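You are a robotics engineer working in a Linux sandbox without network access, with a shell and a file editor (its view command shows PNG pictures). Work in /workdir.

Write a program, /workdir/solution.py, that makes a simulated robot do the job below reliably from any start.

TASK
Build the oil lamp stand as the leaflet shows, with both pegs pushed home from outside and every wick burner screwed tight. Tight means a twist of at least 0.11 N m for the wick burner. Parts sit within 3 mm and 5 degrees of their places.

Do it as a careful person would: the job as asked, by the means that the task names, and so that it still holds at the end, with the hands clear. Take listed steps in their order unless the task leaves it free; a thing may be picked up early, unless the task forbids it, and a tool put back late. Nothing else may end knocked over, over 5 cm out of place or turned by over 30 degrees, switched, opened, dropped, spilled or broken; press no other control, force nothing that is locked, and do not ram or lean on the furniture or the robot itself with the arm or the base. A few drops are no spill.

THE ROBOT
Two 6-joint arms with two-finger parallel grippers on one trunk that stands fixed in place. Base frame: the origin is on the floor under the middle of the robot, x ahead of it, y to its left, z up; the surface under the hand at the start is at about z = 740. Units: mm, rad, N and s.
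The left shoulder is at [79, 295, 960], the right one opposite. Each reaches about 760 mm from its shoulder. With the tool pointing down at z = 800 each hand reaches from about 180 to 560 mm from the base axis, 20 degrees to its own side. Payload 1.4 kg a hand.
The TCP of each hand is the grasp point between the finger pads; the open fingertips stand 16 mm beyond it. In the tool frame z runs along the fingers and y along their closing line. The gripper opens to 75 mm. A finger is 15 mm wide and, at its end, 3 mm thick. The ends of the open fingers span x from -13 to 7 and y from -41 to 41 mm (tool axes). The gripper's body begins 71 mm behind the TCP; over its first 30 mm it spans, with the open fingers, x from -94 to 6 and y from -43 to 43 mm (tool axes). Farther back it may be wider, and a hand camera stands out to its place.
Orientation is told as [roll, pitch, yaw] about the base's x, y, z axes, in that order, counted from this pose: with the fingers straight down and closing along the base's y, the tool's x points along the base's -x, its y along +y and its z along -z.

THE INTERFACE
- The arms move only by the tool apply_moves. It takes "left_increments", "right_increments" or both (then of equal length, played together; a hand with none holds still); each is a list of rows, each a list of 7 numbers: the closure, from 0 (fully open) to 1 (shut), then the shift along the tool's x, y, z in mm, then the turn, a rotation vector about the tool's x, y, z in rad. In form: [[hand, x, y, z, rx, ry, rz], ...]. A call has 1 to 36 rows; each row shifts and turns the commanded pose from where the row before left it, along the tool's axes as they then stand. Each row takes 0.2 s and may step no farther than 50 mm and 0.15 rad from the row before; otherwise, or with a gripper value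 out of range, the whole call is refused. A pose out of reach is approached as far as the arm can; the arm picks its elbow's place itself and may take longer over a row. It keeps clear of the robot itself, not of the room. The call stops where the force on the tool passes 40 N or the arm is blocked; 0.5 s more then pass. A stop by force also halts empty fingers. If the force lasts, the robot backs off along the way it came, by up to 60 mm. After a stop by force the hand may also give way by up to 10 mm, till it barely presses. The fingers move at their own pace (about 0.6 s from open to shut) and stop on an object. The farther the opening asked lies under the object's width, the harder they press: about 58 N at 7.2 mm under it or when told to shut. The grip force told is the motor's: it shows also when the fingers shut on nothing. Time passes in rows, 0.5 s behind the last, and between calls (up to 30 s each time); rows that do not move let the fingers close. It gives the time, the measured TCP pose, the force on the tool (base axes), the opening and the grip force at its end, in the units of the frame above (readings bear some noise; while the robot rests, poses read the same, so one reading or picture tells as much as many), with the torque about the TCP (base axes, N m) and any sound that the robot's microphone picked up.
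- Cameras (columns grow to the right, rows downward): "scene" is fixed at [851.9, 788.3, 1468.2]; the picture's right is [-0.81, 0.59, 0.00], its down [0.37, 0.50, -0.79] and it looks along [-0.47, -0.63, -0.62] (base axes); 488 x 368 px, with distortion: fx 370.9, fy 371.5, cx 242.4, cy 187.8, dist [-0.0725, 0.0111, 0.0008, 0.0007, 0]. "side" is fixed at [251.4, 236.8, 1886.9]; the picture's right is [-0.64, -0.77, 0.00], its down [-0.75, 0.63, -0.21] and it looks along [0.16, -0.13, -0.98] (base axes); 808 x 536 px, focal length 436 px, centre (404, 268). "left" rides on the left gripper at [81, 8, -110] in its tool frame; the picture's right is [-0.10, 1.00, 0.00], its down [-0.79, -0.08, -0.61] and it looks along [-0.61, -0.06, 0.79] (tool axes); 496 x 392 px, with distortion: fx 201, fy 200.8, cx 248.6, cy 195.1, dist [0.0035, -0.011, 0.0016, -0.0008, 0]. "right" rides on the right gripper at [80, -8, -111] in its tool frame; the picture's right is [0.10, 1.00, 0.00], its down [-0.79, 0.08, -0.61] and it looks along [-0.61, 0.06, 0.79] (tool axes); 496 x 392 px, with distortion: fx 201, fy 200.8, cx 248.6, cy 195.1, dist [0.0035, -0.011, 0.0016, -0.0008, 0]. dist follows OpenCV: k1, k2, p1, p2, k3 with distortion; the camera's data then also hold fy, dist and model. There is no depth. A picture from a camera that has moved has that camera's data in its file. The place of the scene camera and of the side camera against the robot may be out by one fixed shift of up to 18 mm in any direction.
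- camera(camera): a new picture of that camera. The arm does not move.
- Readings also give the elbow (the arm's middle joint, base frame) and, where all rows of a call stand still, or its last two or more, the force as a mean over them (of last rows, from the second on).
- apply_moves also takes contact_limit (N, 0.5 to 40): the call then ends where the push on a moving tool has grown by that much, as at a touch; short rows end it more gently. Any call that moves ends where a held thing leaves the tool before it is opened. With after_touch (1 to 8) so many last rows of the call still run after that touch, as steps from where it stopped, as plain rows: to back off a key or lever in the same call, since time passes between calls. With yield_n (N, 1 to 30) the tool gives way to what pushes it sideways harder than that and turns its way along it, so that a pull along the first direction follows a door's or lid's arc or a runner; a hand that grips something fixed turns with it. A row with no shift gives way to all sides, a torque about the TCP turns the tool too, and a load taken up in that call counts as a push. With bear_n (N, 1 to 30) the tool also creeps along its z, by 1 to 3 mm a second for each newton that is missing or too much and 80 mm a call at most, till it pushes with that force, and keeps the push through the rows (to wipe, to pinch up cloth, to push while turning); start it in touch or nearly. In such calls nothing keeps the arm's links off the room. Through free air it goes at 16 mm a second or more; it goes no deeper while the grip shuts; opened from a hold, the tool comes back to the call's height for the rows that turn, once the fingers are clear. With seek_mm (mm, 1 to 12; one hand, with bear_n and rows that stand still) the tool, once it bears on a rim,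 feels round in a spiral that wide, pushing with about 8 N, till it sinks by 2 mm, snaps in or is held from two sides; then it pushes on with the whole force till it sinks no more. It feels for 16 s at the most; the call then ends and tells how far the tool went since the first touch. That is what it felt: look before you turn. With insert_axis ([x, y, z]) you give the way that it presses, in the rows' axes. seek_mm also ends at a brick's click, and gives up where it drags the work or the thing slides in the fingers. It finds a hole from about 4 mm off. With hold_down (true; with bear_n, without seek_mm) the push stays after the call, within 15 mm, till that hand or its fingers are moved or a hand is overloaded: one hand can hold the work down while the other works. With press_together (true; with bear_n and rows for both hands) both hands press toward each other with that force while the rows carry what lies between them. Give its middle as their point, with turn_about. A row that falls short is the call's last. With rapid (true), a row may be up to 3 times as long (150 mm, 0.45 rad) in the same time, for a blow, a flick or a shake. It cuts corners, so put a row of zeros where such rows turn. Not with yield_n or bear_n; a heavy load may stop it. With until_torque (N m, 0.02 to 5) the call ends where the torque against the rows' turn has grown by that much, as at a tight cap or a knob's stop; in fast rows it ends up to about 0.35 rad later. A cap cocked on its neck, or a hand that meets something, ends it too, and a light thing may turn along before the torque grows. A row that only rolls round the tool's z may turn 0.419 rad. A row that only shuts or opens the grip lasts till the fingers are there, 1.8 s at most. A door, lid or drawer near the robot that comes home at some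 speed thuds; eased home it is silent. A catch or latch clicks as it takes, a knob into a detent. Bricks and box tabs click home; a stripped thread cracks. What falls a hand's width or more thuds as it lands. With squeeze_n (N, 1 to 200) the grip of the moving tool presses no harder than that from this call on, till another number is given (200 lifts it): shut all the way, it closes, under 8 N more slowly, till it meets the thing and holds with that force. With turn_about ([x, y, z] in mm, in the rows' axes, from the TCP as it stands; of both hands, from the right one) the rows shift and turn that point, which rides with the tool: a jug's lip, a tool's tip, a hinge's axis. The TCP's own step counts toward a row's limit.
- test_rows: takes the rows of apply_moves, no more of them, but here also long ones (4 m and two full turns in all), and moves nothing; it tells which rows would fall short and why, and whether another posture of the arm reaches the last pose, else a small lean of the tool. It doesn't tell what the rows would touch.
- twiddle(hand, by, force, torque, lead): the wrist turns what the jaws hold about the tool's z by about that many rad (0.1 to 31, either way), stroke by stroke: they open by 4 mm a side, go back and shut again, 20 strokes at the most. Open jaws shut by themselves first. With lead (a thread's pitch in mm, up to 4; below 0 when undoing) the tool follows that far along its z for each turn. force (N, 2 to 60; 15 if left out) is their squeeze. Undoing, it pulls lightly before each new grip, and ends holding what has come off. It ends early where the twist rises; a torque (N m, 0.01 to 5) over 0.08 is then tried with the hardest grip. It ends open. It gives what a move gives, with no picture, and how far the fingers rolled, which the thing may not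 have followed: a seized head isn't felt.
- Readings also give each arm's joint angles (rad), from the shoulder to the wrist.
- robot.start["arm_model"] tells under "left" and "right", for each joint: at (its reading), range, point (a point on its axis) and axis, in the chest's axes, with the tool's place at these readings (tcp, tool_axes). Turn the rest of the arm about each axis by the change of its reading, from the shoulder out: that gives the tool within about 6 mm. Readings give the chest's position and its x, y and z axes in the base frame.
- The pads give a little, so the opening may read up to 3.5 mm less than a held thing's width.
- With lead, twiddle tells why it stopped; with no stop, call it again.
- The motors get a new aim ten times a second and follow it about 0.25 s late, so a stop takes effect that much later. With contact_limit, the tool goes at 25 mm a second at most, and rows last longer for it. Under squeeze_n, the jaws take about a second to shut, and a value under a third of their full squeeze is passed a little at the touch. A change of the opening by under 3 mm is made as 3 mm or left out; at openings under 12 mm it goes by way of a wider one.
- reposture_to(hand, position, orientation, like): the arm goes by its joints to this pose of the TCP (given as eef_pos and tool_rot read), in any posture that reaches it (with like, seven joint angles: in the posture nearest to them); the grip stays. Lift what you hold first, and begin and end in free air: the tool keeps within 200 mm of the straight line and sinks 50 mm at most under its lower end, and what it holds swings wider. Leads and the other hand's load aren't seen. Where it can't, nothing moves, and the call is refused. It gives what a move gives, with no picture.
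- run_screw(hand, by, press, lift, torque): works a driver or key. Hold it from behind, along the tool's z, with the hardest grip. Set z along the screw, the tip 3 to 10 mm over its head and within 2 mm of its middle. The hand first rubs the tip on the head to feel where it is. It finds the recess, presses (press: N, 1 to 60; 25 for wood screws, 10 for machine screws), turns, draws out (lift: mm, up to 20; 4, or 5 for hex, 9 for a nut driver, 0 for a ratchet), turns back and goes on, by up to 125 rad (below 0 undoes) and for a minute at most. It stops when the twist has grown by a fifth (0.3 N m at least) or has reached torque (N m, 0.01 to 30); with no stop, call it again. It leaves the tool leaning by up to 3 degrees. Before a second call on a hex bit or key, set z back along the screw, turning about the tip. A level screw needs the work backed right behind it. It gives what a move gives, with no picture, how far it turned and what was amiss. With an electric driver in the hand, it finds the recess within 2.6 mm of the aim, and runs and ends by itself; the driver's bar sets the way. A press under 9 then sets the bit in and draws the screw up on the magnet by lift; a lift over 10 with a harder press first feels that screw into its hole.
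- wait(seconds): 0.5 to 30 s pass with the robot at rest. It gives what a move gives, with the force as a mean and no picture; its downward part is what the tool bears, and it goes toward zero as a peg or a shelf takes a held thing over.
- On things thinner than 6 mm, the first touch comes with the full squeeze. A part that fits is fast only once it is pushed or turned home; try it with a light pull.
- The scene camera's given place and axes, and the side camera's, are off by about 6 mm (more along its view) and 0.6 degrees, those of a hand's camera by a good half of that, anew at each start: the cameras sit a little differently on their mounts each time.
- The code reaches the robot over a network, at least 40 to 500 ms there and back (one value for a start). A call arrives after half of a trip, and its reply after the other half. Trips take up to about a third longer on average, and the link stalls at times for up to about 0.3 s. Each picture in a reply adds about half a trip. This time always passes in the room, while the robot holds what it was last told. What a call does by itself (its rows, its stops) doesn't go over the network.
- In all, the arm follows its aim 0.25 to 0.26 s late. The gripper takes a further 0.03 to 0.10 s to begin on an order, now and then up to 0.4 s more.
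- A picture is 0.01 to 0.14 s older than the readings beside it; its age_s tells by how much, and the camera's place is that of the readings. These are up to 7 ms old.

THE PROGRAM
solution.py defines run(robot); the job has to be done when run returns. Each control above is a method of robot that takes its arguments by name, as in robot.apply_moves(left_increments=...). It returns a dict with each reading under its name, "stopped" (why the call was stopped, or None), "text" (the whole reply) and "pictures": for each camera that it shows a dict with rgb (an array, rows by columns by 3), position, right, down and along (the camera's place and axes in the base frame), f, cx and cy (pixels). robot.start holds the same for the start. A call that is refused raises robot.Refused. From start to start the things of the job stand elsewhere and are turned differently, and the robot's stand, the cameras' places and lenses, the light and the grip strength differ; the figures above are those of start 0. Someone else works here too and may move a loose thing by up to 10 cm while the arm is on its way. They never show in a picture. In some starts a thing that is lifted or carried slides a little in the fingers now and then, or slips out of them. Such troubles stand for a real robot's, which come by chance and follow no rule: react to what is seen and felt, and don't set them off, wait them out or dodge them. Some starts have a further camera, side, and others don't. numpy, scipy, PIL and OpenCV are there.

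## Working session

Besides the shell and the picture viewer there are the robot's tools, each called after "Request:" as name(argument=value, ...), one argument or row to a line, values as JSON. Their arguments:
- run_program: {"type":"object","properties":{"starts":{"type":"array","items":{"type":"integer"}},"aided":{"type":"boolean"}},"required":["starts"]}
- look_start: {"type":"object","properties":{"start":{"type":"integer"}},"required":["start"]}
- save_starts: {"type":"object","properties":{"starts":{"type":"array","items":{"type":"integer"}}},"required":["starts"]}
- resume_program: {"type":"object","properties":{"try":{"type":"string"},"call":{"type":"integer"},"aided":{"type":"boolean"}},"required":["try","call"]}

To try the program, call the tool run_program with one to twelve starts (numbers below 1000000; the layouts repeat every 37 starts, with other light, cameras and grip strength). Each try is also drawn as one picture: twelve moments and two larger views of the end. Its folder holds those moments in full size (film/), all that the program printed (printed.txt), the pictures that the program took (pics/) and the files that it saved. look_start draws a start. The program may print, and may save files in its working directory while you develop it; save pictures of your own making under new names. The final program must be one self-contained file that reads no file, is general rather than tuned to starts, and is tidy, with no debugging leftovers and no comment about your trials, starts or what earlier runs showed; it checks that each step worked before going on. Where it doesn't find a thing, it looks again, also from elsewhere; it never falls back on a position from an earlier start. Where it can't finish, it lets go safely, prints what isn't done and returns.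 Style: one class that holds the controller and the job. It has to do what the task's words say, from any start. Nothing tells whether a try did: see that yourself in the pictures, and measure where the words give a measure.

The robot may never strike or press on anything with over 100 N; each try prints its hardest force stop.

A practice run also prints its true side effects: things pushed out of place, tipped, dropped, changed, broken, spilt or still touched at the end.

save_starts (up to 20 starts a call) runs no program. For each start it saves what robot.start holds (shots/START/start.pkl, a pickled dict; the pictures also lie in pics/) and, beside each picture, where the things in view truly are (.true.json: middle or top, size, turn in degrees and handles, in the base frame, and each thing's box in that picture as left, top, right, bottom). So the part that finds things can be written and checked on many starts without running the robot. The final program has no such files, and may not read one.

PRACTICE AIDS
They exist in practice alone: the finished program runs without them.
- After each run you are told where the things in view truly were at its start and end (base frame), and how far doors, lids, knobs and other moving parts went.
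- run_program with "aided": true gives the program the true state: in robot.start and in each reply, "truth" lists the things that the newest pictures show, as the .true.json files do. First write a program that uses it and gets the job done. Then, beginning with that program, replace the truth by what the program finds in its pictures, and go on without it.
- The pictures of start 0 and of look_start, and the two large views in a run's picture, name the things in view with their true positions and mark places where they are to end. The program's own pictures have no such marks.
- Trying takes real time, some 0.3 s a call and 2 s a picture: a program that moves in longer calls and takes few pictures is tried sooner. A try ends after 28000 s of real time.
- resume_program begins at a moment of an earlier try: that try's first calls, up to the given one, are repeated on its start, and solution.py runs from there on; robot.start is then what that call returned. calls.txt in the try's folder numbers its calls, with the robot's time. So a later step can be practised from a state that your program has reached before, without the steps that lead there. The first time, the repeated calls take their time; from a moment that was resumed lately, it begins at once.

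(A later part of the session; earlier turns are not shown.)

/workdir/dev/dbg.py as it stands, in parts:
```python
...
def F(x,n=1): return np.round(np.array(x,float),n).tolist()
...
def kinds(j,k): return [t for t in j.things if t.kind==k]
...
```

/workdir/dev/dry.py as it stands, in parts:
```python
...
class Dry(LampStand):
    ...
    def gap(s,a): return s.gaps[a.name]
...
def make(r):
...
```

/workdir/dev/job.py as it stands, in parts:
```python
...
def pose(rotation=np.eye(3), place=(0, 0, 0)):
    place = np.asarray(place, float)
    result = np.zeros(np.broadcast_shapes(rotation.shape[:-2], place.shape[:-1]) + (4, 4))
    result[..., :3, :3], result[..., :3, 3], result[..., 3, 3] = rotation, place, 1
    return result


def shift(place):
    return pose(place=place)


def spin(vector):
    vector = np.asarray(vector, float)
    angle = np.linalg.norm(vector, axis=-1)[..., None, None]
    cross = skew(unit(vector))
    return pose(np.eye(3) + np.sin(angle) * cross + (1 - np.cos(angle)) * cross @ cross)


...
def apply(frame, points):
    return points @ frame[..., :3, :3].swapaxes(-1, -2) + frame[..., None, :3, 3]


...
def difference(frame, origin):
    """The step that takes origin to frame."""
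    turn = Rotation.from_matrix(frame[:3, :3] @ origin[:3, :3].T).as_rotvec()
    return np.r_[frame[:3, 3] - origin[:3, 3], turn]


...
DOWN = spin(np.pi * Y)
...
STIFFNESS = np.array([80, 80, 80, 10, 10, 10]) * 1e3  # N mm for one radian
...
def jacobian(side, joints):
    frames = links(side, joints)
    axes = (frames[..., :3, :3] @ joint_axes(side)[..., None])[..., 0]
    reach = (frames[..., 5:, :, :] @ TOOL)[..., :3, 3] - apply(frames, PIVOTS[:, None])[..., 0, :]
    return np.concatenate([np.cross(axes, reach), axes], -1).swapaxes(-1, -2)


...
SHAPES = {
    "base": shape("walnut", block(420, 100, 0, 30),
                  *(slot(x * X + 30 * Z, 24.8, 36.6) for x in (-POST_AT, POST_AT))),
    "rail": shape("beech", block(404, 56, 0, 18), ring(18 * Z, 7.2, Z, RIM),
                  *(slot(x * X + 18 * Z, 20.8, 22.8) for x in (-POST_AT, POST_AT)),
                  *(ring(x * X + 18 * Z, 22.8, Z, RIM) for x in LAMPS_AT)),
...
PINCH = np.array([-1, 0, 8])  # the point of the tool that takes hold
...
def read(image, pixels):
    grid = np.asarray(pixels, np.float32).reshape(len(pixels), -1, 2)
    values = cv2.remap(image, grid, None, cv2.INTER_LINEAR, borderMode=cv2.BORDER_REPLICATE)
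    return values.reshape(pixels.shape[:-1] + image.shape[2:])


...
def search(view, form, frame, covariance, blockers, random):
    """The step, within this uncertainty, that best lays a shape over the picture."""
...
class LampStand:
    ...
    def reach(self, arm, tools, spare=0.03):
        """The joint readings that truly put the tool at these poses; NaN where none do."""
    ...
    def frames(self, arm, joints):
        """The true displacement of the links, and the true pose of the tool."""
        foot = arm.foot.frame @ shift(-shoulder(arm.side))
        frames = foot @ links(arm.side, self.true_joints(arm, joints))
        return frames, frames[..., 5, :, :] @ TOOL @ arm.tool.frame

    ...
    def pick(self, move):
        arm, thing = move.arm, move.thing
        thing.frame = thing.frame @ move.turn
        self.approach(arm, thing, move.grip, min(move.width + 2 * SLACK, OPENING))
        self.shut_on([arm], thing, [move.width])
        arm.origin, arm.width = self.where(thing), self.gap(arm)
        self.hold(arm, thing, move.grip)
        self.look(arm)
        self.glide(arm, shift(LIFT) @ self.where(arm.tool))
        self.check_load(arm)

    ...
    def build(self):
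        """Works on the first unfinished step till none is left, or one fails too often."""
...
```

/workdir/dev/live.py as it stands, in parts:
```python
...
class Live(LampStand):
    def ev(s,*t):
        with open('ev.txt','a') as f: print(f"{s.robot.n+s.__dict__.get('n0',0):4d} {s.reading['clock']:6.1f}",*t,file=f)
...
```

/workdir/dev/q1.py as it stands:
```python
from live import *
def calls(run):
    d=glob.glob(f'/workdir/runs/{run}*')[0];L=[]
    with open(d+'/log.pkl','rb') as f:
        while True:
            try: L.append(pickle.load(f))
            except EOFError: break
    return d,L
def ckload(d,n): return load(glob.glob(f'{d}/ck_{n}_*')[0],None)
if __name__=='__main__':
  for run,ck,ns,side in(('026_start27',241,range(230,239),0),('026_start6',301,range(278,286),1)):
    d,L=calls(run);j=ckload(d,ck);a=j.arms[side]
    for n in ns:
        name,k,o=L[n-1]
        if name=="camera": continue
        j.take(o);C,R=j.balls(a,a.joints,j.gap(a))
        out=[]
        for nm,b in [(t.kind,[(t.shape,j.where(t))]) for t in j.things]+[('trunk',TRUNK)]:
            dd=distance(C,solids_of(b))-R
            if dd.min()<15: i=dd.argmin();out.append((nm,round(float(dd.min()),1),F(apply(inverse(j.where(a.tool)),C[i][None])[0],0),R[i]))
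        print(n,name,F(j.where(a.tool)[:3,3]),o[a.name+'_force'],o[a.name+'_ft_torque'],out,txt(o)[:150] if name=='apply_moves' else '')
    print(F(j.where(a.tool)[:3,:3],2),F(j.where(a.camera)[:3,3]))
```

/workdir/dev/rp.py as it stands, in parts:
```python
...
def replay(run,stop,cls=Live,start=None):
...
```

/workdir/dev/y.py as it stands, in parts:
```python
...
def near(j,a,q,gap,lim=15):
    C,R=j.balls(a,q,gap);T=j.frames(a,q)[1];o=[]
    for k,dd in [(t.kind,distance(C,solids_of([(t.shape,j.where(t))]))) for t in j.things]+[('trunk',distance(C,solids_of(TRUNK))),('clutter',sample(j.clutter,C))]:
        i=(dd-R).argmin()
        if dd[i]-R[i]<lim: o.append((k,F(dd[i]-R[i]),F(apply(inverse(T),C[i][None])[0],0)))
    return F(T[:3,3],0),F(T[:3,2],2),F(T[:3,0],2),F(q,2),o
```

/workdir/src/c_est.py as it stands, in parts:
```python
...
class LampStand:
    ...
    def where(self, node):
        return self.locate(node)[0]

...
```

```bash
cd /workdir && for s in 101 105 81 92 96; do grep "SLID\|WITNESS" runs/033_start$s/ev.txt | grep -B1 -A1 SLID | cut -c1-5,13-90 | sed 's/\.0,/,/g; s/\.0\]/]/g; s/  */ /g; s/WITNESS/W/' | grep -v "^--" | tr '\n' ';'; echo; done; for s in 101 105 81 92 89; do echo == $s; awk '/MOVE finial.*seat/{p=1} p' runs/033_start$s/ev.txt | grep "MOVE\|tap\|WITN\|feel\|sink -3\|SLID" | cut -c1-5,13-120 | sed 's/\.0,/,/g; s/\.0\]/]/g; s/  */ /g; s/tap rim 12//'; done
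```

```text
 213 W peg [-0, 0, 0, -0, -0, -0]; 246 SLID peg [0.5, -0.4, -1.1] 0.73; 255 W peg [-0, -0.1, 0.1, 0, -0, 0]; 346 W yellow [-0, -0.2, -3.3, -0, 0.2, 0]; 349 SLID yellow [-0.5, -0.2, -2.7] 0.71; 357 W yellow [-0, -0, -0, 0, 0, -0]; 432 W green [0.3, 0, -3.4, 0, 0.1, -0]; 437 SLID green [0.1, 0, -2.8] 0.69; 445 W green [1.1, 0.8, -2.3, 1.9, -3.2, -0.4];
 388 W yellow [-0.5, -0, -2.2, -0.1, 0.2, 0.1]; 399 SLID yellow [0, 0.1, -1.8] 0.92; 423 W yellow [-1.2, -0, -1.7, 0.1, -0.1, -0.1]; 439 SLID yellow [-0.1, 0, -2] 0.85; 465 W green [0.2, 0, -1.7, 0.3, 4.6, -0.3];1075 W burner [-0, -0, 0, -0, -0, 0];1258 SLID chimney [-0.8, -0.4, -3.5] 0.65;1262 W chimney [1, -0.1, -1.6, 0.2, 4, -0.1];
 304 W green [-0.3, 0, -3.1, -0.1, -0.2, 0]; 310 SLID green [-1.1, -0.7, -2.6] 0.63; 314 W green [1.3, -0.2, 1.5, -0.1, -2.8, 0]; 357 W yellow [-0.4, -0.1, -1.9, -0.1, 0.8, 0]; 373 SLID yellow [-0, 0.1, -1.8] 0.83; 400 W green [0.3, 0.1, -4.3, 0, -3.4, -0]; 430 SLID green [0.1, 0.1, -1.7] 0.7; 452 W yellow [0.2, -0.2, -0.7, 0.1, -0.3, -0.2];1095 W chimney [-0.1, -0, -0.1, 0.1, -0.4, -0];1113 SLID chimney [0.5, 0, -2.7] 0.68;1135 W chimney [1.2, -0.4, -1.4, 0.3, 4.2, -0];
 437 W yellow [2.6, 0.2, -5.1, -0, 4.9, 0]; 442 SLID yellow [-0.8, 0.6, -1.1] 0.92; 446 W yellow [-1.5, 0.2, 0.8, -0, 2.7, 0.1];1566 W chimney [-2.1, -0.5, 0.6, 0.3, -0.3, -0.5];1571 SLID chimney [0.3, -0.2, -1.3] 0.76;1575 W chimney [1.2, 0, 0.9, 0, -3.5, -0.1];
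 322 W yellow [0, -0, -2.1, 0, -2.3, 0]; 327 SLID yellow [0.7, -0.4, -1.5] 0.79; 331 W yellow [2, 0.1, -1.9, 0.2, 1.5, 0]; 366 W green [0.6, 1.2, -3, 2.5, -2.4, -0.4]; 371 SLID green [-0.2, -0.3, -1.6] 0.68; 379 W green [-0.2, 0, 0.2, 0, 0, -0]; 452 W yellow [-2, 0.1, -1.5, -0, 1, -0]; 462 SLID yellow [-0.1, 0, 0.2] 0.55; 466 W yellow [1.9, 0.3, 2, -0.2, -0.8, 0.1];1141 W chimney [-0.2, 0.1, -0.6, 0, 0.6, -0];1150 SLID chimney [0, 0.2, -1.6] 0.71;1154 W chimney [0.1, -0.2, -1.3, 0.2, 0.2, -0];
== 101
1286 MOVE finial[290, -271, 740] right -> seat [402, -47, 824] w 14 tilt 10 10
1307 WITNESS finial [0.4, -0.3, -1.8, 0.1, 0.3, -0.1]
1322  [0.4, 1.4, 15.5] [0.2, -0.8, 8.2, -0, -0.1, -0.1] up 0
1324 sink -3.0 [0.3, -0.6, 8.2, -0.2, -0.1, 0.1] [1, 0.2, 0.7, -0.1, -0.1, 0.2] [3.8, 3.4, 3.5]
== 105
1391 MOVE finial[671, 50, 740] right -> seat [542, 67, 825] w 14 tilt 80 80
1414 WITNESS finial [-2.1, -0.1, 1.3, -0, 0.6, -0.1]
1420  [0.4, 0.5, 16.3] [0.4, -1.3, 11.5, -0.6, -0.4, -0.1] up 0
1438  [-1.3, 0, 15.3] [2.2, -1.4, 11.5, -0.6, -0.6, 0] up 0
1441 feel [2.2, -1.4, 11.5, -0.6, -0.6, 0] [8.3, -3.5, 13.2, -1, -0.9, -0.1]
1449 WITNESS finial [1.2, -0, -0.5, 0, -0, -0.1]
1462  [0.5, 0.4, 15.6] [2.4, -0.3, 10.2, -0.4, -0.4, 0.2] up 0
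1473  [-1, 0.5, 14.8] [1, -1.9, 9.9, -0.5, -0.4, -0.1] up 0
1476 feel [1, -1.9, 9.9, -0.5, -0.4, -0.1] [5.9, -4.7, 11.5, -0.8, -0.5, -0.3]
1494  [-0.6, -0, 16.3] [0.3, -2, 9.7, -0.6, -0.5, -0] up 0
1502 WITNESS finial [0.5, -0.1, -2.6, -0.2, 1.5, -0.2]
1512  [0.9, 0.3, 16.1] [0.2, -1.8, 10.6, -0.4, -0.3, -0.2] up 0
1515 feel [0.2, -1.8, 10.6, -0.4, -0.3, -0.2] [8.3, -1.5, 12.5, -0.7, -0.5, 0.1]
1521  [-0.3, -0, 15.9] [1.9, -1.5, 10.4, -0.7, -0.5, 0.2] up 0
1536  [-1.6, 1.2, 16.5] [-1, 1.5, 5.1, -0.1, -0.1, 0] up 0
1538 sink -3.0 [-1.3, 0.7, 5.8, -0.3, -0.2, -0] [0.8, -0.3, -0.2, -0.7, -0.6, -0] [-1.3, -1.8, 3.9]
== 81
1230 MOVE finial[350, -303, 740] right -> seat [497, 34, 825] w 14 tilt 40 40
1248 WITNESS finial [-1.8, 0.3, 0.6, -0.2, -0.4, -0]
1263  [0.4, 0.8, 15] [-0.9, -0.1, 5.6, -0.1, -0.1, -0] up 0
1265 sink -3.0 [-0.4, 0.1, 5.4, -0.1, -0.1, 0.1] [0.3, 0.1, 0.8, -0.3, -0.2, 0.1] [6, 2.9, 1]
== 92
1584 MOVE finial[384, -344, 740] right -> seat [509, 171, 825] w 14 tilt 56 56
1606 WITNESS finial [-1, 0.1, 1.1, -0.1, 0.2, -0]
1626  [-1, 1.7, 12.1] [0.6, -0.3, 10.7, -0.4, -0.1, -0.1] up 0
1646  [-0.3, 2.9, 13.3] [0.9, -1, 12.3, -0.3, -0.4, 0.1] up 0
1649 feel [0.9, -1, 12.3, -0.3, -0.4, 0.1] [4.8, -5.8, 12.8, -0.8, -0.5, -0.2]
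1656 WITNESS finial [1, -0.2, -2.4, 0.1, 0.9, -0.1]
1673  [-0.5, 1, 14.3] [1.7, -0.8, 12.4, -0.3, -0.3, 0.1] up 0
1691  [1.7, -1.2, 19.1] [1.5, 0.4, 12.7, -0.3, -0.4, 0] up 0
1693 feel [1.5, 0.4, 12.7, -0.3, -0.4, 0] [1.4, 0.6, 8.8, 0.3, 0, 0]
1695 sink -3.0 [1.4, 0.1, 7.8, 0.2, 0.3, -0.3] [1.1, -0.8, 1.2, -0, 0.1, -0.3] [7.1, 4.7, 1.7]
1698 sink -3.0 [0.6, -1.6, 0.4, -0, 0.2, -0.4] [0.5, -1.7, 0.5, -0, 0.2, -0.4] [1.9, 1, 2.1]
== 89
1277 MOVE finial[462, -424, 740] right -> seat [459, 22, 824] w 14 tilt 30 30
1294 WITNESS finial [1.5, -0, -1.4, 0, 0.3, -0]
1308  [0.6, 1, 14.4] [-0.3, -0.7, 12.1, -0.2, -0.2, 0] up 0
1320  [0.1, -0.3, 15.1] [0.5, -0.7, 12.8, -0.3, -0.1, 0.1] up 0
1322 feel [0.5, -0.7, 12.8, -0.3, -0.1, 0.1] [0.8, -0.3, 10.7, 0.1, 0.1, -0.1]
1329 WITNESS finial [-0.3, 0, -0.9, 0.1, -0.1, 0.1]
1336  [-0.6, 0.6, 16] [-1.2, -0.6, 14.1, -0.4, -0.2, -0] up 0
1343  [0.7, -0.8, 16.8] [0.2, -1.3, 9, -0.4, -0, -0] up 0
1345 sink -3.0 [-0.6, -0.7, 8.8, -0.2, -0, -0.1] [-1.5, -1.3, 2.4, -0.4, -0, -0.3] [4.8, 3.7, 1.5]
1348 sink -3.0 [-1.9, -1.9, 1.7, -0.4, -0, -0.2] [-1.8, -1.8, 1.8, -0.4, -0, -0.3] [5, 2.4, 3.3]
1351 sink -3.0 [-1.2, -1.6, 1.8, -0.5, -0.1, -0.2] [-1.1, -1.6, 1.9, -0.7, -0.2, -0.2] [4.7, 2.2, 5.5]
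```

```bash
cd /workdir && sed -n 96,212p src/b_see.py
```

```text
def edge_samples(view, form, frame, blockers, spacing=2.5):
    """Evenly spaced points on the edges that a shape at this pose shows to the camera."""
    eye = view.frame[:3, 3]
    rows = visible_edges(form, apply(inverse(frame), eye[None])[0])
    points = apply(frame, rows[:, :3])
    sunk = points[:, 2] < TABLE + CLOTH
    points[sunk, 2] = TABLE + CLOTH
    pixels = project(view, points)
    along, out = (project(view, points + 0.2 * rows[:, at:at + 3] @ frame[:3, :3].T) - pixels
                  for at in (3, 6))
    normals = unit(along) @ [[0, 1], [-1, 0]]
    normals *= np.where((out * normals).sum(1) < 0, -1, 1)[:, None]
    steps = np.cumsum(np.minimum(np.linalg.norm(along, axis=1) * 10 / spacing, 1))
    spaced = np.diff(np.floor(steps), prepend=0) > 0
    keep = np.flatnonzero(spaced & in_sight(view, points))
    if form.colour != "glass":
        spaced[keep] = ~hidden(points[keep], eye, solids_of([(form, frame)]))
        keep = keep[spaced[keep]]
    keep = keep[~hidden(points[keep], eye, blockers)]
    points = points[keep]
    slopes = np.stack([(project(view, points + 0.1 * axis) - pixels[keep]) * 10 for axis in (X, Y, Z)], -1)
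    return Record(count=len(keep), share=len(keep) / max(spaced.sum(), 1), pixels=pixels[keep],
                  normals=normals[keep], sort=rows[keep, 9], weight=np.where(sunk[keep], 0.4, 1.0),
                  motion=np.concatenate([slopes, np.cross((points - frame[:3, 3])[:, None], slopes)], -1))


def search(view, form, frame, covariance, blockers, random):
    """The step, within this uncertainty, that best lays a shape over the picture."""
    values, vectors = np.linalg.eigh(covariance)
    root, step = vectors * np.sqrt(np.maximum(values, 0)), np.zeros(6)
    samples = edge_samples(view, form, frame, blockers)
    if samples.count < 8:
        return step
    pick = np.unique(np.linspace(0, samples.count - 1, 90).astype(int))
    motion, normals, sort = samples.motion[pick] @ root, samples.normals[pick], samples.sort[pick]
    values, vectors = np.linalg.eigh(np.einsum("nia,nib->ab", motion, motion) / len(pick))
    sizes = np.sqrt(np.maximum(values, 1e-9))
    if sizes.max() < 1:
        return step
    motion, colour = (motion @ vectors).reshape(-1, 6), likeness(view, form.colour)
    squares = np.column_stack([normals[:, 0] ** 2, 2 * normals.prod(1), normals[:, 1] ** 2])
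    pool = random.normal(size=(int(np.clip(25 * np.maximum(sizes, 1).prod(), 150, 1500)), 6))
    pool *= np.minimum(sizes, 1.3)
    pool[0], grain = 0, max(sizes.max() / 3, 1.0)
    while True:
        pixels = samples.pixels[pick] + (pool @ motion.T).reshape(len(pool), -1, 2)
        probe = np.clip(grain, 2, 5) * normals
        contrast = (read(colour, pixels - probe) - read(colour, pixels + probe)) * (sort == OUTLINE)
        tensor = read(edge_tensor(view, 1.0 if grain < 2 else 2.0), pixels)
        strength = np.sqrt(np.maximum((tensor * squares).sum(2), 0))
        score = (0.7 * contrast + strength / (strength + 12)).mean(1) - 0.006 * (pool ** 2).sum(1)
        best = pool[np.argsort(-score)[:12]]
        if grain < 0.8:
            return root @ vectors @ best[0]
        noise = random.normal(size=(240, 6)) * np.minimum(grain / sizes, 0.6 * np.minimum(sizes, 1))
        pool, grain = np.concatenate([best, np.tile(best, (20, 1)) + noise]), grain / 1.8


def find_edges(view, samples, colour, reach):
    """For each sample, the offset of the best edge along its normal, and that edge's weight."""
    offsets = np.arange(-reach - 2, reach + 3)
    normals = samples.normals[:, None]
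    pixels = samples.pixels[:, None] + offsets[:, None] * normals
    bands = pixels + np.arange(-1, 2)[:, None, None, None] * normals @ [[0, 1], [-1, 0]]
    change, light = (profile[:, 2:] - profile[:, :-2]
                     for profile in (read(image, bands).mean(0) for image in (view.image, view.light)))
    size, light = np.linalg.norm(change, axis=2)[:, 1:-1], np.linalg.norm(light, axis=2)
    match = read(likeness(view, colour), pixels)
    sort = samples.sort[:, None]
    favour = np.where(sort == OUTLINE, np.clip(0.6 + match[:, :-4] - match[:, 4:], 0.2, 1.3),
                      np.where((sort == RIM) & (change.sum(2)[:, 1:-1] > 0), 0.1, 1))
    crest = (light[:, 1:-1] >= light[:, :-2]) & (light[:, 1:-1] > light[:, 2:]) & (size > 5)
    score = crest * favour * size / (size + 15) * np.exp(-(offsets[2:-2] / reach) ** 2)
    rows, best = np.arange(samples.count), score.argmax(1)
    before, peak, after = (light[rows, best + k] for k in range(3))
    offset = offsets[2 + best] + 0.5 * (before - after) / np.minimum(before - 2 * peak + after, -1e-9)
    weight = (size / (size + 15) * np.minimum(favour * 1.7, 1))[rows, best]
    return np.where(score[rows, best] > 0, offset, reach), weight * (score[rows, best] > 0)


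def fit(view, form, frame, covariance, blockers, random):
    """Fits a shape near a pose. Gives the step found, in information form, and its support."""
    step = search(view, form, frame, covariance, blockers, random)
    step += search(view, form, nudged(frame, step), covariance / 25, blockers, random)
    for reach in (3, 2):
        samples = edge_samples(view, form, nudged(frame, step), blockers)
        if samples.count < 8:
            return None
        offsets, weights = find_edges(view, samples, form.colour, reach)
        slopes = np.einsum("ni,nia->na", samples.normals, samples.motion)
        wanted = offsets + slopes @ step
        swell = (samples.sort != CREASE) * 1.0  # blur may fatten a shape
        misses = offsets
        for scale in (reach / 2,) * 3 + (reach / 3,) * 3:
            trust = 1.5 * weights * samples.weight / (1 + (misses / scale) ** 2) ** 2
            trust /= 1 + samples.count / 200
            fat = swell * trust / (swell ** 2 @ trust + 12)
            weighted = slopes.T * trust - np.outer(slopes.T @ fat, swell * trust)
            information, pull = weighted @ slopes, weighted @ wanted
            step = covariance @ np.linalg.solve(np.eye(6) + information @ covariance, pull)
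            misses = wanted - slopes @ step
            misses -= swell * (fat @ misses)
    hits = ramp(np.abs(misses), 1.3, 0.7) * ramp(weights, 0.15, 0.45)
    counts = np.where(samples.sort == CREASE, 0.3, 1.0) * samples.weight
    inside = (samples.pixels - 2 * samples.normals)[None, samples.sort == OUTLINE]
    colour, bare = (read(likeness(view, name), inside).mean() if inside.size else 0.5
                    for name in (form.colour, "cloth"))
    facing = counts * unit(slopes[:, :3] @ frame[:3, :3]).T ** 2  # how far each edge faces each axis
    return Record(step=step, information=information, pull=pull, count=samples.count,
                  share=samples.share, support=hits @ counts / counts.sum(),
                  weakest=((facing @ hits + 2) / (facing.sum(1) + 2)).min(),
                  colour=colour, bare=bare,
                  error=np.sqrt(hits @ misses ** 2 / max(hits.sum(), 1)))
```

```bash
cd /workdir && for s in 101 81; do grep -B2 "WITNESS \(yellow\|green\)" runs/033_start$s/ev.txt | grep "wit T" | cut -c1-60 | tr '\n' ';'; done; echo; python - <<'EOF'
import cv2,numpy as np
ims=[]
for r,n in (('101',344),('101',430),('81',302),('81',398)):
    im=cv2.imread(f'/workdir/runs/033_start{r}/o/{n}.jpg');ims.append(cv2.resize(im,None,fx=.9,fy=.9))
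cv2.imwrite('/workdir/v/m2.png',np.vstack([np.hstack(ims[:2]),np.hstack(ims[2:])]))
EOF
```

```text
 344  714.3   wit True sup1.00 n24 w1.00; 384  804.5   wit True sup0.81 n23 w0.79; 430  903.2   wit True sup0.77 n28 w0.64; 443  936.3   wit True sup0.90 n19 w0.88; 521 1093.9   wit True sup0.67 n34 w0.67; 302  542.3   wit True sup0.91 n23 w0.85; 312  561.5   wit True sup0.85 n28 w0.81;[ WARN:0@0.020] global loadsave.cpp:275 findDecoder imread_('/workdir/runs/033_start81/o/398.jpg'): can't open/read file: check file path/integrity
Traceback (most recent call last):
  File "<stdin>", line 4, in <module>
cv2.error: OpenCV(4.12.0) /io/opencv/modules/imgproc/src/resize.cpp:4208: error: (-215:Assertion failed) !ssize.empty() in function 'resize'
```

View /workdir/v/m2.png

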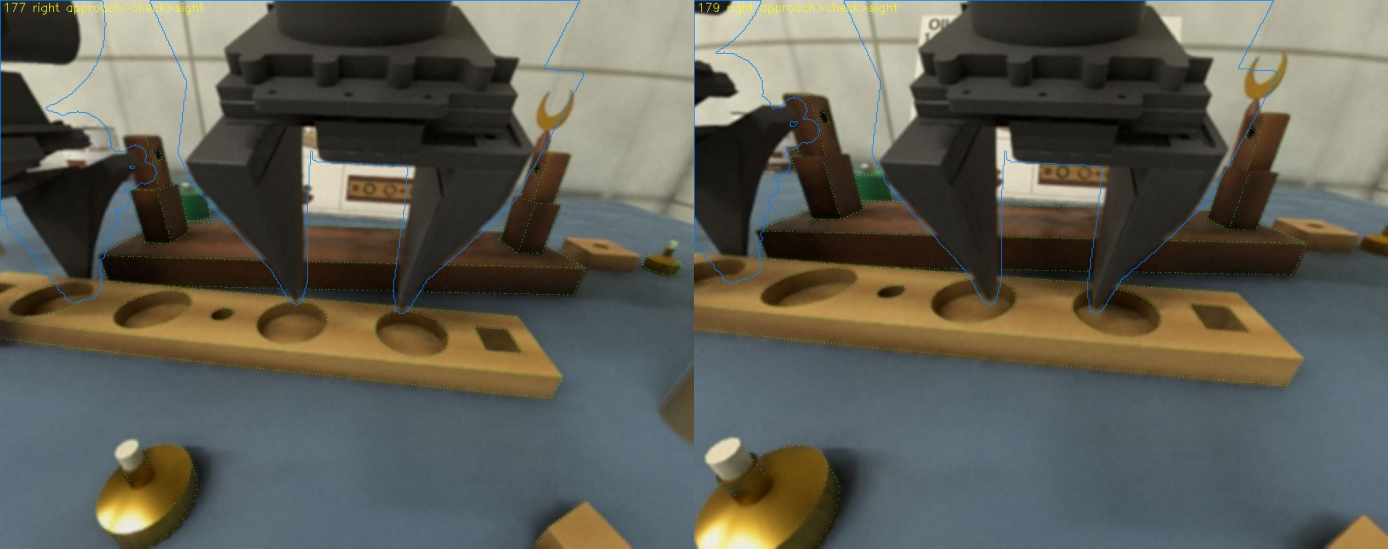

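```bash
cd /workdir && python - <<'EOF'
import cv2,numpy as np,glob,json
ims=[]
for r,n in (('101',344),('101',430),('81',302)):
    im=cv2.imread(f'/workdir/runs/033_start{r}/o/{n}.jpg');ims.append(cv2.resize(im,None,fx=.6,fy=.6))
cv2.imwrite('/workdir/v/m2.png',np.hstack(ims))
EOF
```

```text
(no output)
```

View /workdir/v/m2.png

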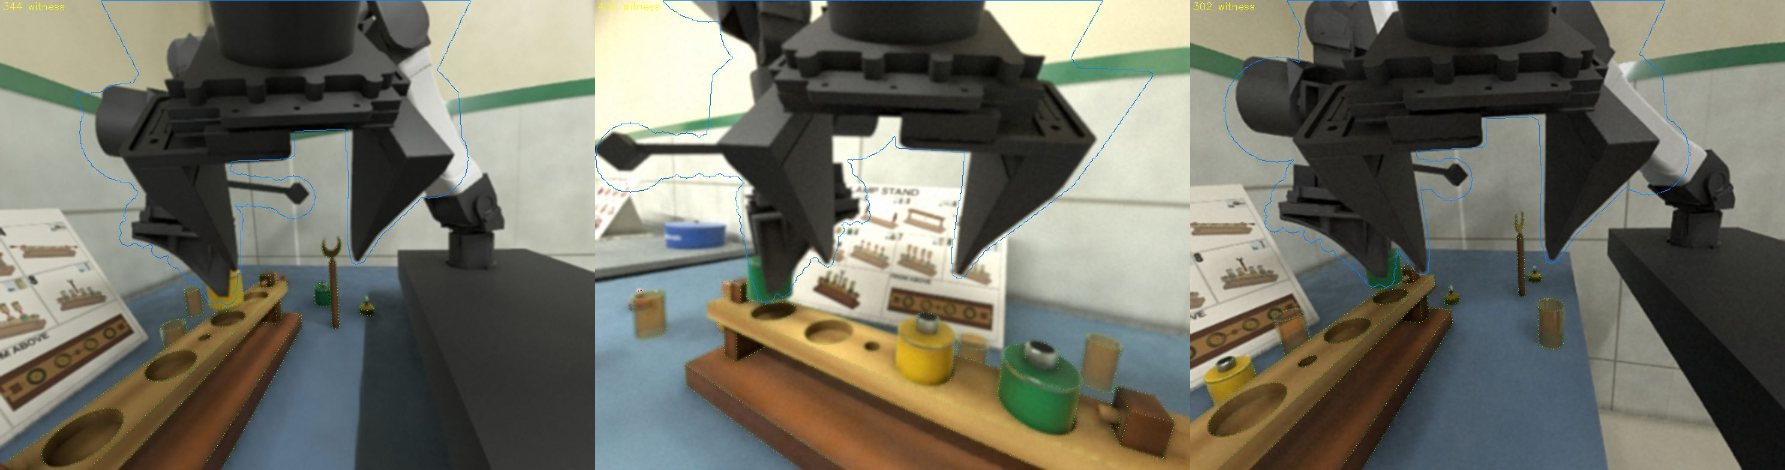

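```bash
cd /workdir && cat > dev/w1.py <<'EOF'
from rp import *
import job,re
b=float(sys.argv[1])
for k in('green','yellow'):
    e=job.SHAPES[k].edges;e[e[:,2]<.01,2]=b
    job.SHAPES[k].walls[0]=(22,b,41.5)
out=[];sup=[]
for run in('033_start101','033_start81','033_start96'):
    L=open(f'/workdir/runs/{run}/ev.txt').read().split('\n');start=None
    for l in L:
        m=re.search(r'^ *(\d+) .*MOVE (yellow|green)',l)
        if m: start=int(m.group(1))
        m=re.search(r'^ *(\d+) .*WITNESS (yellow|green)',l)
        if m and start:
            replay(run,int(m.group(1))+1,start=start);start=None;E=open('ev.txt').read().split('\n')
            w=[x for x in E if 'WITNESS' in x];s=[x for x in E if 'check_load' in x and 'sup' in x]
            if w: out.append(eval(w[0][w[0].index('['):])[2])
            sup+=[float(x.split(' sup')[1][:4]) for x in s]
print(b,out,np.mean(sup).round(3))
EOF
(./py dev/w1.py 0 2>&1 | grep -v DIVERGED | tail -3); (./py dev/w1.py 2.5 2>&1 | grep -v DIVERGED | tail -3)
```

```text
0.0 [-3.3, -4.7, -3.4, -1.5, -3.1, -1.9, -4.3, -0.7, -2.1, -3.0, -2.2, -1.5] 0.661
2.5 [-1.2, -2.1, -1.5, 0.0, -0.3, 0.0, -0.8, -1.1, 0.0] 0.811
```

```bash
cd /workdir && (./py dev/w1.py 3.3 2>&1 | grep -v DIVERGED | tail -3); f() { grep -v " CK " runs/033_start$1/ev.txt | awk -v a=$2 -v b=$3 '$1>=a && $1<=b' | cut -c1-5,13-150 | sed 's/\.0,/,/g; s/\.0\]/]/g; s/  */ /g'; }; f 92 400 416 | grep -v confirm; echo; f 100 66 82 | grep -v confirm; echo;  f 89 324 345 | grep -v "look" | head; echo; f 96 995 1030 | grep -v look | head -8
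```

```text
3.3 [-0.5, -1.6, -1.0, 0.0, 0.0, -0.5, 0.0, 0.0] 0.804
 400 look r release>sight 11/0 
 400 MOVE yellow[625, 165, 740] left -> seat [508, 219, 824] w 44 tilt 40 40
 402 relax l follow [10, 29, -26, -5, 0, 3]
 404 look l check>sight 10/0 
 406 look l check>sight 6/0 
 408 look l check>sight 8/0 
 411 SETBACK Setback the hand does not get to the yellow advance>carry_out>pick>approach
 411 RECOVER
 411 relax l let_go [6, 18, 2, -2, 12, 5]
 413 relax r let_go [-3, -11, 1, 16, 5, -10]
 414 missing []
 414 MOVE yellow[648, 73, 740] left -> seat [508, 123, 824] w 44 tilt 50 50

 66 look r release>sight 2/0 
 66 MOVE post[716, 396, 740] left -> seat [547, 181, 748] w 24 tilt 45 45
 69 look l check>sight 4/0 
 71 look l check>sight 2/0 
 72 relax l follow [5, 23, -6, 10, 13, 7]
 74 look l check>sight 2/0 
 77 relax l follow [5, 31, -4, -11, 4, 4]
 78 SETBACK Setback the hand does not get to the post advance>carry_out>pick>approach
 78 RECOVER
 78 relax l let_go [2, 6, -4, 2, -0, -1]
 80 relax l follow [-5, -36, 9, -9, -14, -12]
 81 relax r let_go [-7, -17, -8, 14, -9, -17]
 82 missing []
 82 MOVE post[715, 395, 740] left -> seat [547, 181, 748] w 24 tilt 45 45

 324 LOSE yellow[326, 467, 740] weed
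 324 SETBACK Setback the yellow is not where it was advance>carry_out>pick>approach>check
 324 RECOVER
 324 relax l let_go [10, 16, 11, -7, 16, 14]
 326 relax r let_go [-1, -14, 8, -7, -5, -5]
 329 missing []
 329 MOVE yellow[278, 446, 740] left -> seat [459, 69, 824] w 44 tilt 10 10
 337 shut [42.9] [44]
 345 wit True sup0.71 n31 w0.70

 997 LOSE chimney[503, -238, 740] weed
 997 SETBACK Setback the chimney is not where it was advance>carry_out>pick>approach>check
 997 RECOVER
 997 relax l let_go [-4, -10, 12, -9, 5, 4]
 998 relax r let_go [-2, 21, -4, -31, -11, 7]
1000 relax r follow [-6, -23, -24, 13, -8, -6]
1004 relax r follow [-7, -13, 13, -18, -15, -7]
1014 LOSE chimney[437, -229, 740] weed
```

```bash
cd /workdir && cat > dev/w2.py <<'EOF'
from rp import *
from y import near
class C(Live):
    def follow(s,ways,pace,learn=True):
        a,w=ways[0];q0=a.joints;l=a.lead.copy()
        try: super().follow(ways,pace,learn)
        finally: print(s.robot.i,'move',F((w[-1]-q0)*1e3,0),'short',F((w[-1]-a.joints)*1e3,0),F(difference(s.frames(a,w[-1])[1],s.where(a.tool))[:3]),'F',s.reading[a.name+'_force'],near(s,a,a.joints,s.gap(a),8)[-1],F(a.joints,2))
replay('033_start92',411,C,400);print();replay('033_start100',78,C,66)
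EOF
./py dev/w2.py 2>&1 | sed 's/\.0,/,/g; s/\.0\]/]/g'
```

```text
401 move [-1132, -828, 710, 457, 41, -164] short [-1, -1, -4, 5, 1, -2] [-0.6, -0.2, 1.1] F [3.6, -1, 1.8] [] [-0.5, 0.03, 1.7, 1.29, 1.52, -0.27]
403 move [477, 929, -777, -306, -604, -831] short [5, 14, -17, 8, -10, -4] [0.7, -4, -2.1] F [1.9, 0.8, 0.6] [] [-0.01, 0.92, 0.96, 0.95, 0.95, -1.11]
405 move [93, 138, -18, -176, 15, 98] short [-2, 8, -5, -4, 2, -0] [1.3, 1.5, -3] F [-7.3, 0.8, 0.1] [('rail', 6.3, [79, -8, -116])] [0.08, 1.06, 0.94, 0.78, 0.96, -1.01]
407 move [35, 82, -45, -58, 14, 40] short [2, 0, 9, -9, 1, 4] [-0.8, -0.9, -2.3] F [-9.4, 0.7, 1.1] [] [0.11, 1.15, 0.88, 0.74, 0.98, -0.98]
409 move [15, 26, -6, -27, 6, 19] short [1, 12, -2, 9, 1, -2] [-3.4, -0, -6.3] F [-4.5, 1.8, 2] [('yellow', 5.7, [6, -31, 14])] [0.13, 1.17, 0.86, 0.7, 0.98, -0.95]
410 move [1, 12, -2, 9, 1, -2] short [1, 10, 0, 7, 2, 1] [-3.4, 0.1, -6.1] F [-0.7, 0.6, 1.4] [('yellow', 5.7, [6, -31, 14])] [0.13, 1.17, 0.86, 0.71, 0.98, -0.96]
411 move [1, 10, 0, 7, 2, 1] short [1, -11, -0, -11, 1, 0] [4.3, -0.9, 6.5] F [-6.2, -0.2, 1.5] [('yellow', 5.3, [6, 31, 14])] [0.13, 1.19, 0.86, 0.72, 0.98, -0.96]
Setback: the hand does not get to the yellow

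67 move [-202, -194, -937, 1839, -647, -776] short [-5, -2, 2, 8, -2, -5] [-2.7, -0, 0.2] F [-0.1, 0.9, -2.2] [] [-0.51, -0.02, 1.74, 1.24, 1.52, -0.29]
68 move [191, 760, -394, -971, -355, -51] short [-4, 8, 4, -4, -4, 0] [-1.3, 1.2, -5.4] F [-4.4, -0.5, 0.1] [] [-0.3, 0.74, 1.33, 0.3, 1.17, -0.34]
70 move [47, 276, -265, -14, 23, 39] short [-2, 9, -7, 10, -1, -8] [-1.3, 1.2, -3.7] F [-7.1, -1.6, 1] [] [-0.25, 1.01, 1.06, 0.28, 1.2, -0.3]
73 move [16, 154, -196, 47, 13, 11] short [-0, 0, 16, -7, 5, -0] [-2.6, 0.4, -5.4] F [-1.5, -0.4, -0.2] [] [-0.23, 1.16, 0.85, 0.33, 1.21, -0.28]
75 move [4, 63, -73, 16, 6, 3] short [-2, 11, -7, 2, 0, -0] [-0.7, 1.2, -4.4] F [-7.9, -1.4, 0.7] [('post', 7.9, [-15, 21, 6])] [-0.23, 1.22, 0.77, 0.36, 1.22, -0.28]
76 move [-2, 11, -7, 3, 1, -0] short [3, 5, 5, -2, 0, 0] [-1.2, -2.6, -4.7] F [-4.6, -2, 0.4] [('post', 6.1, [6, -21, 15])] [-0.23, 1.22, 0.76, 0.36, 1.22, -0.28]
78 move [3, 5, 5, -2, 0, 0] short [-0, 2, -14, -4, 2, 0] [3.7, 1.3, 4.3] F [-2.9, -0.5, -0.4] [('post', 6.7, [6, 21, 15])] [-0.23, 1.23, 0.77, 0.36, 1.21, -0.28]
Setback: the hand does not get to the post
```

```bash
cd /workdir && cat > dev/k2.py <<'EOF'
from q1 import *
import re,collections
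R=collections.defaultdict(list)
for s in (101,96,92,81,89,105):
    d,L=calls(f'033_start{s}');E=[(int(m.group(1)),int(m.group(2))) for m in re.finditer(r'(\d+) +[\d.]+ +stroke h\S+ f(\d+)',open(d+'/ev.txt').read())]
    for n,f in E:
        i=n-3;k=L[i][1];o=L[i][2];assert L[i-1][1].get('squeeze_n')==50
        nm='left' if 'left_increments' in k else 'right'
        P=lambda o:pose(Rotation.from_euler('xyz',o[nm+'_tool_rot']).as_matrix(),o[nm+'_eef_pos'])@DOWN
        A,B,C=P(L[i-1][2]),P(o),P(L[i+1][2]);pz=lambda T:apply(T,PINCH[None])[0]
        tilt=int(round(np.degrees(np.arccos(-A[2,2]))/10)*10)
        R[tilt,11 if f<12 else 18 if f<20 else 26].append(((pz(B)-pz(A))[2],np.hypot(*(pz(B)-pz(A))[:2]),o[nm+'_finger_gap'],o[nm+'_force'][2],f))
for k in sorted(R):
    v=np.array(R[k]);print(k,len(v),'dz',F(np.percentile(v[:,0],[0,50])),'dxy',F(np.percentile(v[:,1],[50,100])),'gap',F([v[:,2].min(),v[:,2].max()]),'Fz/f',F(np.percentile(v[:,3]/v[:,4],[0,50,100]),2))
EOF
./py dev/k2.py; grep -h "grip .* tilt" runs/033_start105/ev.txt | cut -c13-60 | tr '\n' ';'
cat > dev/k3.py <<'EOF'
from dry import *
import io
class C(Dry):
    def screwing_grip(s,b):
        r=super().screwing_grip(b);a,g,hi,lo=r;T=shift(s.where(b)[:3,3])@spin(np.linspace(lo,hi,9)[:,None]*Z)@g.frame;J=jacobian(a.side,s.reach(a,T))[:,:3]
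        give=np.linalg.norm(np.einsum('nij,nj->ni',J,J[:,2]/STIFFNESS),axis=1).max()
        print(a.name[0],round(np.degrees(np.arccos(-g.frame[2,2]))),round(hi-lo,1),round(130/give),file=sys.stderr,end='; ');return r
for r in (26,31,36,33):
    j=make(r);j.__class__=C;print(r,F(j.where(kinds(j,'base')[0])[:2,3],0),file=sys.stderr,end=' ')
    with contextlib.redirect_stdout(io.StringIO()): j.build()
    print(file=sys.stderr)
EOF
./py dev/k3.py
```

```text
(0, 11) 7 dz [-4.3, -1.1] dxy [6.1, 10.0] gap [28.4, 28.9] Fz/f [0.78, 0.9, 1.04]
(0, 18) 48 dz [-6.4, -3.5] dxy [8.3, 11.8] gap [28.4, 28.9] Fz/f [0.69, 0.83, 0.93]
(0, 26) 38 dz [-12.7, -7.8] dxy [9.6, 12.9] gap [28.4, 29.0] Fz/f [0.68, 0.81, 0.89]
(10, 11) 8 dz [-6.3, -3.0] dxy [6.6, 10.4] gap [28.5, 28.9] Fz/f [0.71, 0.89, 1.21]
(10, 18) 52 dz [-6.5, -4.1] dxy [5.8, 10.7] gap [28.4, 28.9] Fz/f [0.66, 0.86, 1.06]
(10, 26) 24 dz [-14.6, -8.7] dxy [6.7, 10.2] gap [28.4, 28.9] Fz/f [0.71, 0.78, 0.99]
(20, 11) 8 dz [-4.5, -3.6] dxy [3.2, 5.8] gap [28.5, 28.9] Fz/f [0.83, 0.87, 1.05]
(20, 18) 43 dz [-8.6, -5.9] dxy [2.5, 5.1] gap [28.3, 28.9] Fz/f [0.87, 0.96, 1.04]
(20, 26) 19 dz [-19.2, -9.4] dxy [4.0, 7.1] gap [28.3, 29.0] Fz/f [0.86, 0.93, 1.01]
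(30, 11) 3 dz [-5.0, -2.0] dxy [1.8, 2.5] gap [28.4, 28.7] Fz/f [0.88, 0.95, 0.97]
(30, 18) 23 dz [-8.8, -3.9] dxy [3.7, 5.4] gap [28.3, 28.7] Fz/f [0.84, 0.96, 0.99]
(30, 26) 6 dz [-11.7, -8.1] dxy [5.6, 8.9] gap [28.5, 28.7] Fz/f [0.89, 0.96, 1.02]
(40, 11) 7 dz [-7.8, -6.4] dxy [2.1, 3.2] gap [28.4, 29.0] Fz/f [0.72, 0.95, 1.02]
(40, 18) 20 dz [-9.9, -4.8] dxy [3.4, 6.6] gap [28.4, 28.7] Fz/f [0.89, 0.97, 1.04]
(40, 26) 4 dz [-17.1, -9.4] dxy [5.4, 8.4] gap [28.7, 28.7] Fz/f [0.95, 0.95, 1.01]
(50, 11) 3 dz [-8.9, -7.0] dxy [1.4, 2.0] gap [28.3, 28.9] Fz/f [0.91, 0.93, 0.97]
(50, 26) 2 dz [-16.0, -14.8] dxy [4.1, 4.2] gap [28.5, 28.6] Fz/f [0.96, 0.96, 0.96]
(60, 11) 2 dz [-19.8, -14.7] dxy [3.0, 3.4] gap [28.5, 28.6] Fz/f [0.91, 1.01, 1.11]
(60, 26) 3 dz [-31.9, -28.3] dxy [7.6, 8.7] gap [28.4, 28.9] Fz/f [0.9, 0.92, 0.98]
(80, 11) 3 dz [-9.1, -9.1] dxy [6.4, 7.3] gap [28.6, 28.7] Fz/f [0.94, 1.12, 1.15]
  grip left tilt 30 [7.07, 4.71];  grip left tilt 20 [7.33, 4.97];  grip right tilt 40 [7.85, 5.76];  grip right tilt 80 [7.85, 5.76];  grip right tilt 40 [7.85, 5.76];  grip left tilt 40 [6.81, 4.71];26 [568.0, 4.0] 
31 [541.0, 66.0] l 30 2.4 21; l 20 2.4 28; r 40 2.1 17; l 40 2.1 16; 
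36 [546.0, -66.0] r 30 2.1 21; r 30 2.4 22; r 45 2.1 15; l 40 2.1 17; 
33 [517.0, 11.0] l 30 2.1 21; l 20 2.4 28; r 20 2.4 28; r 30 2.1 21; 
```

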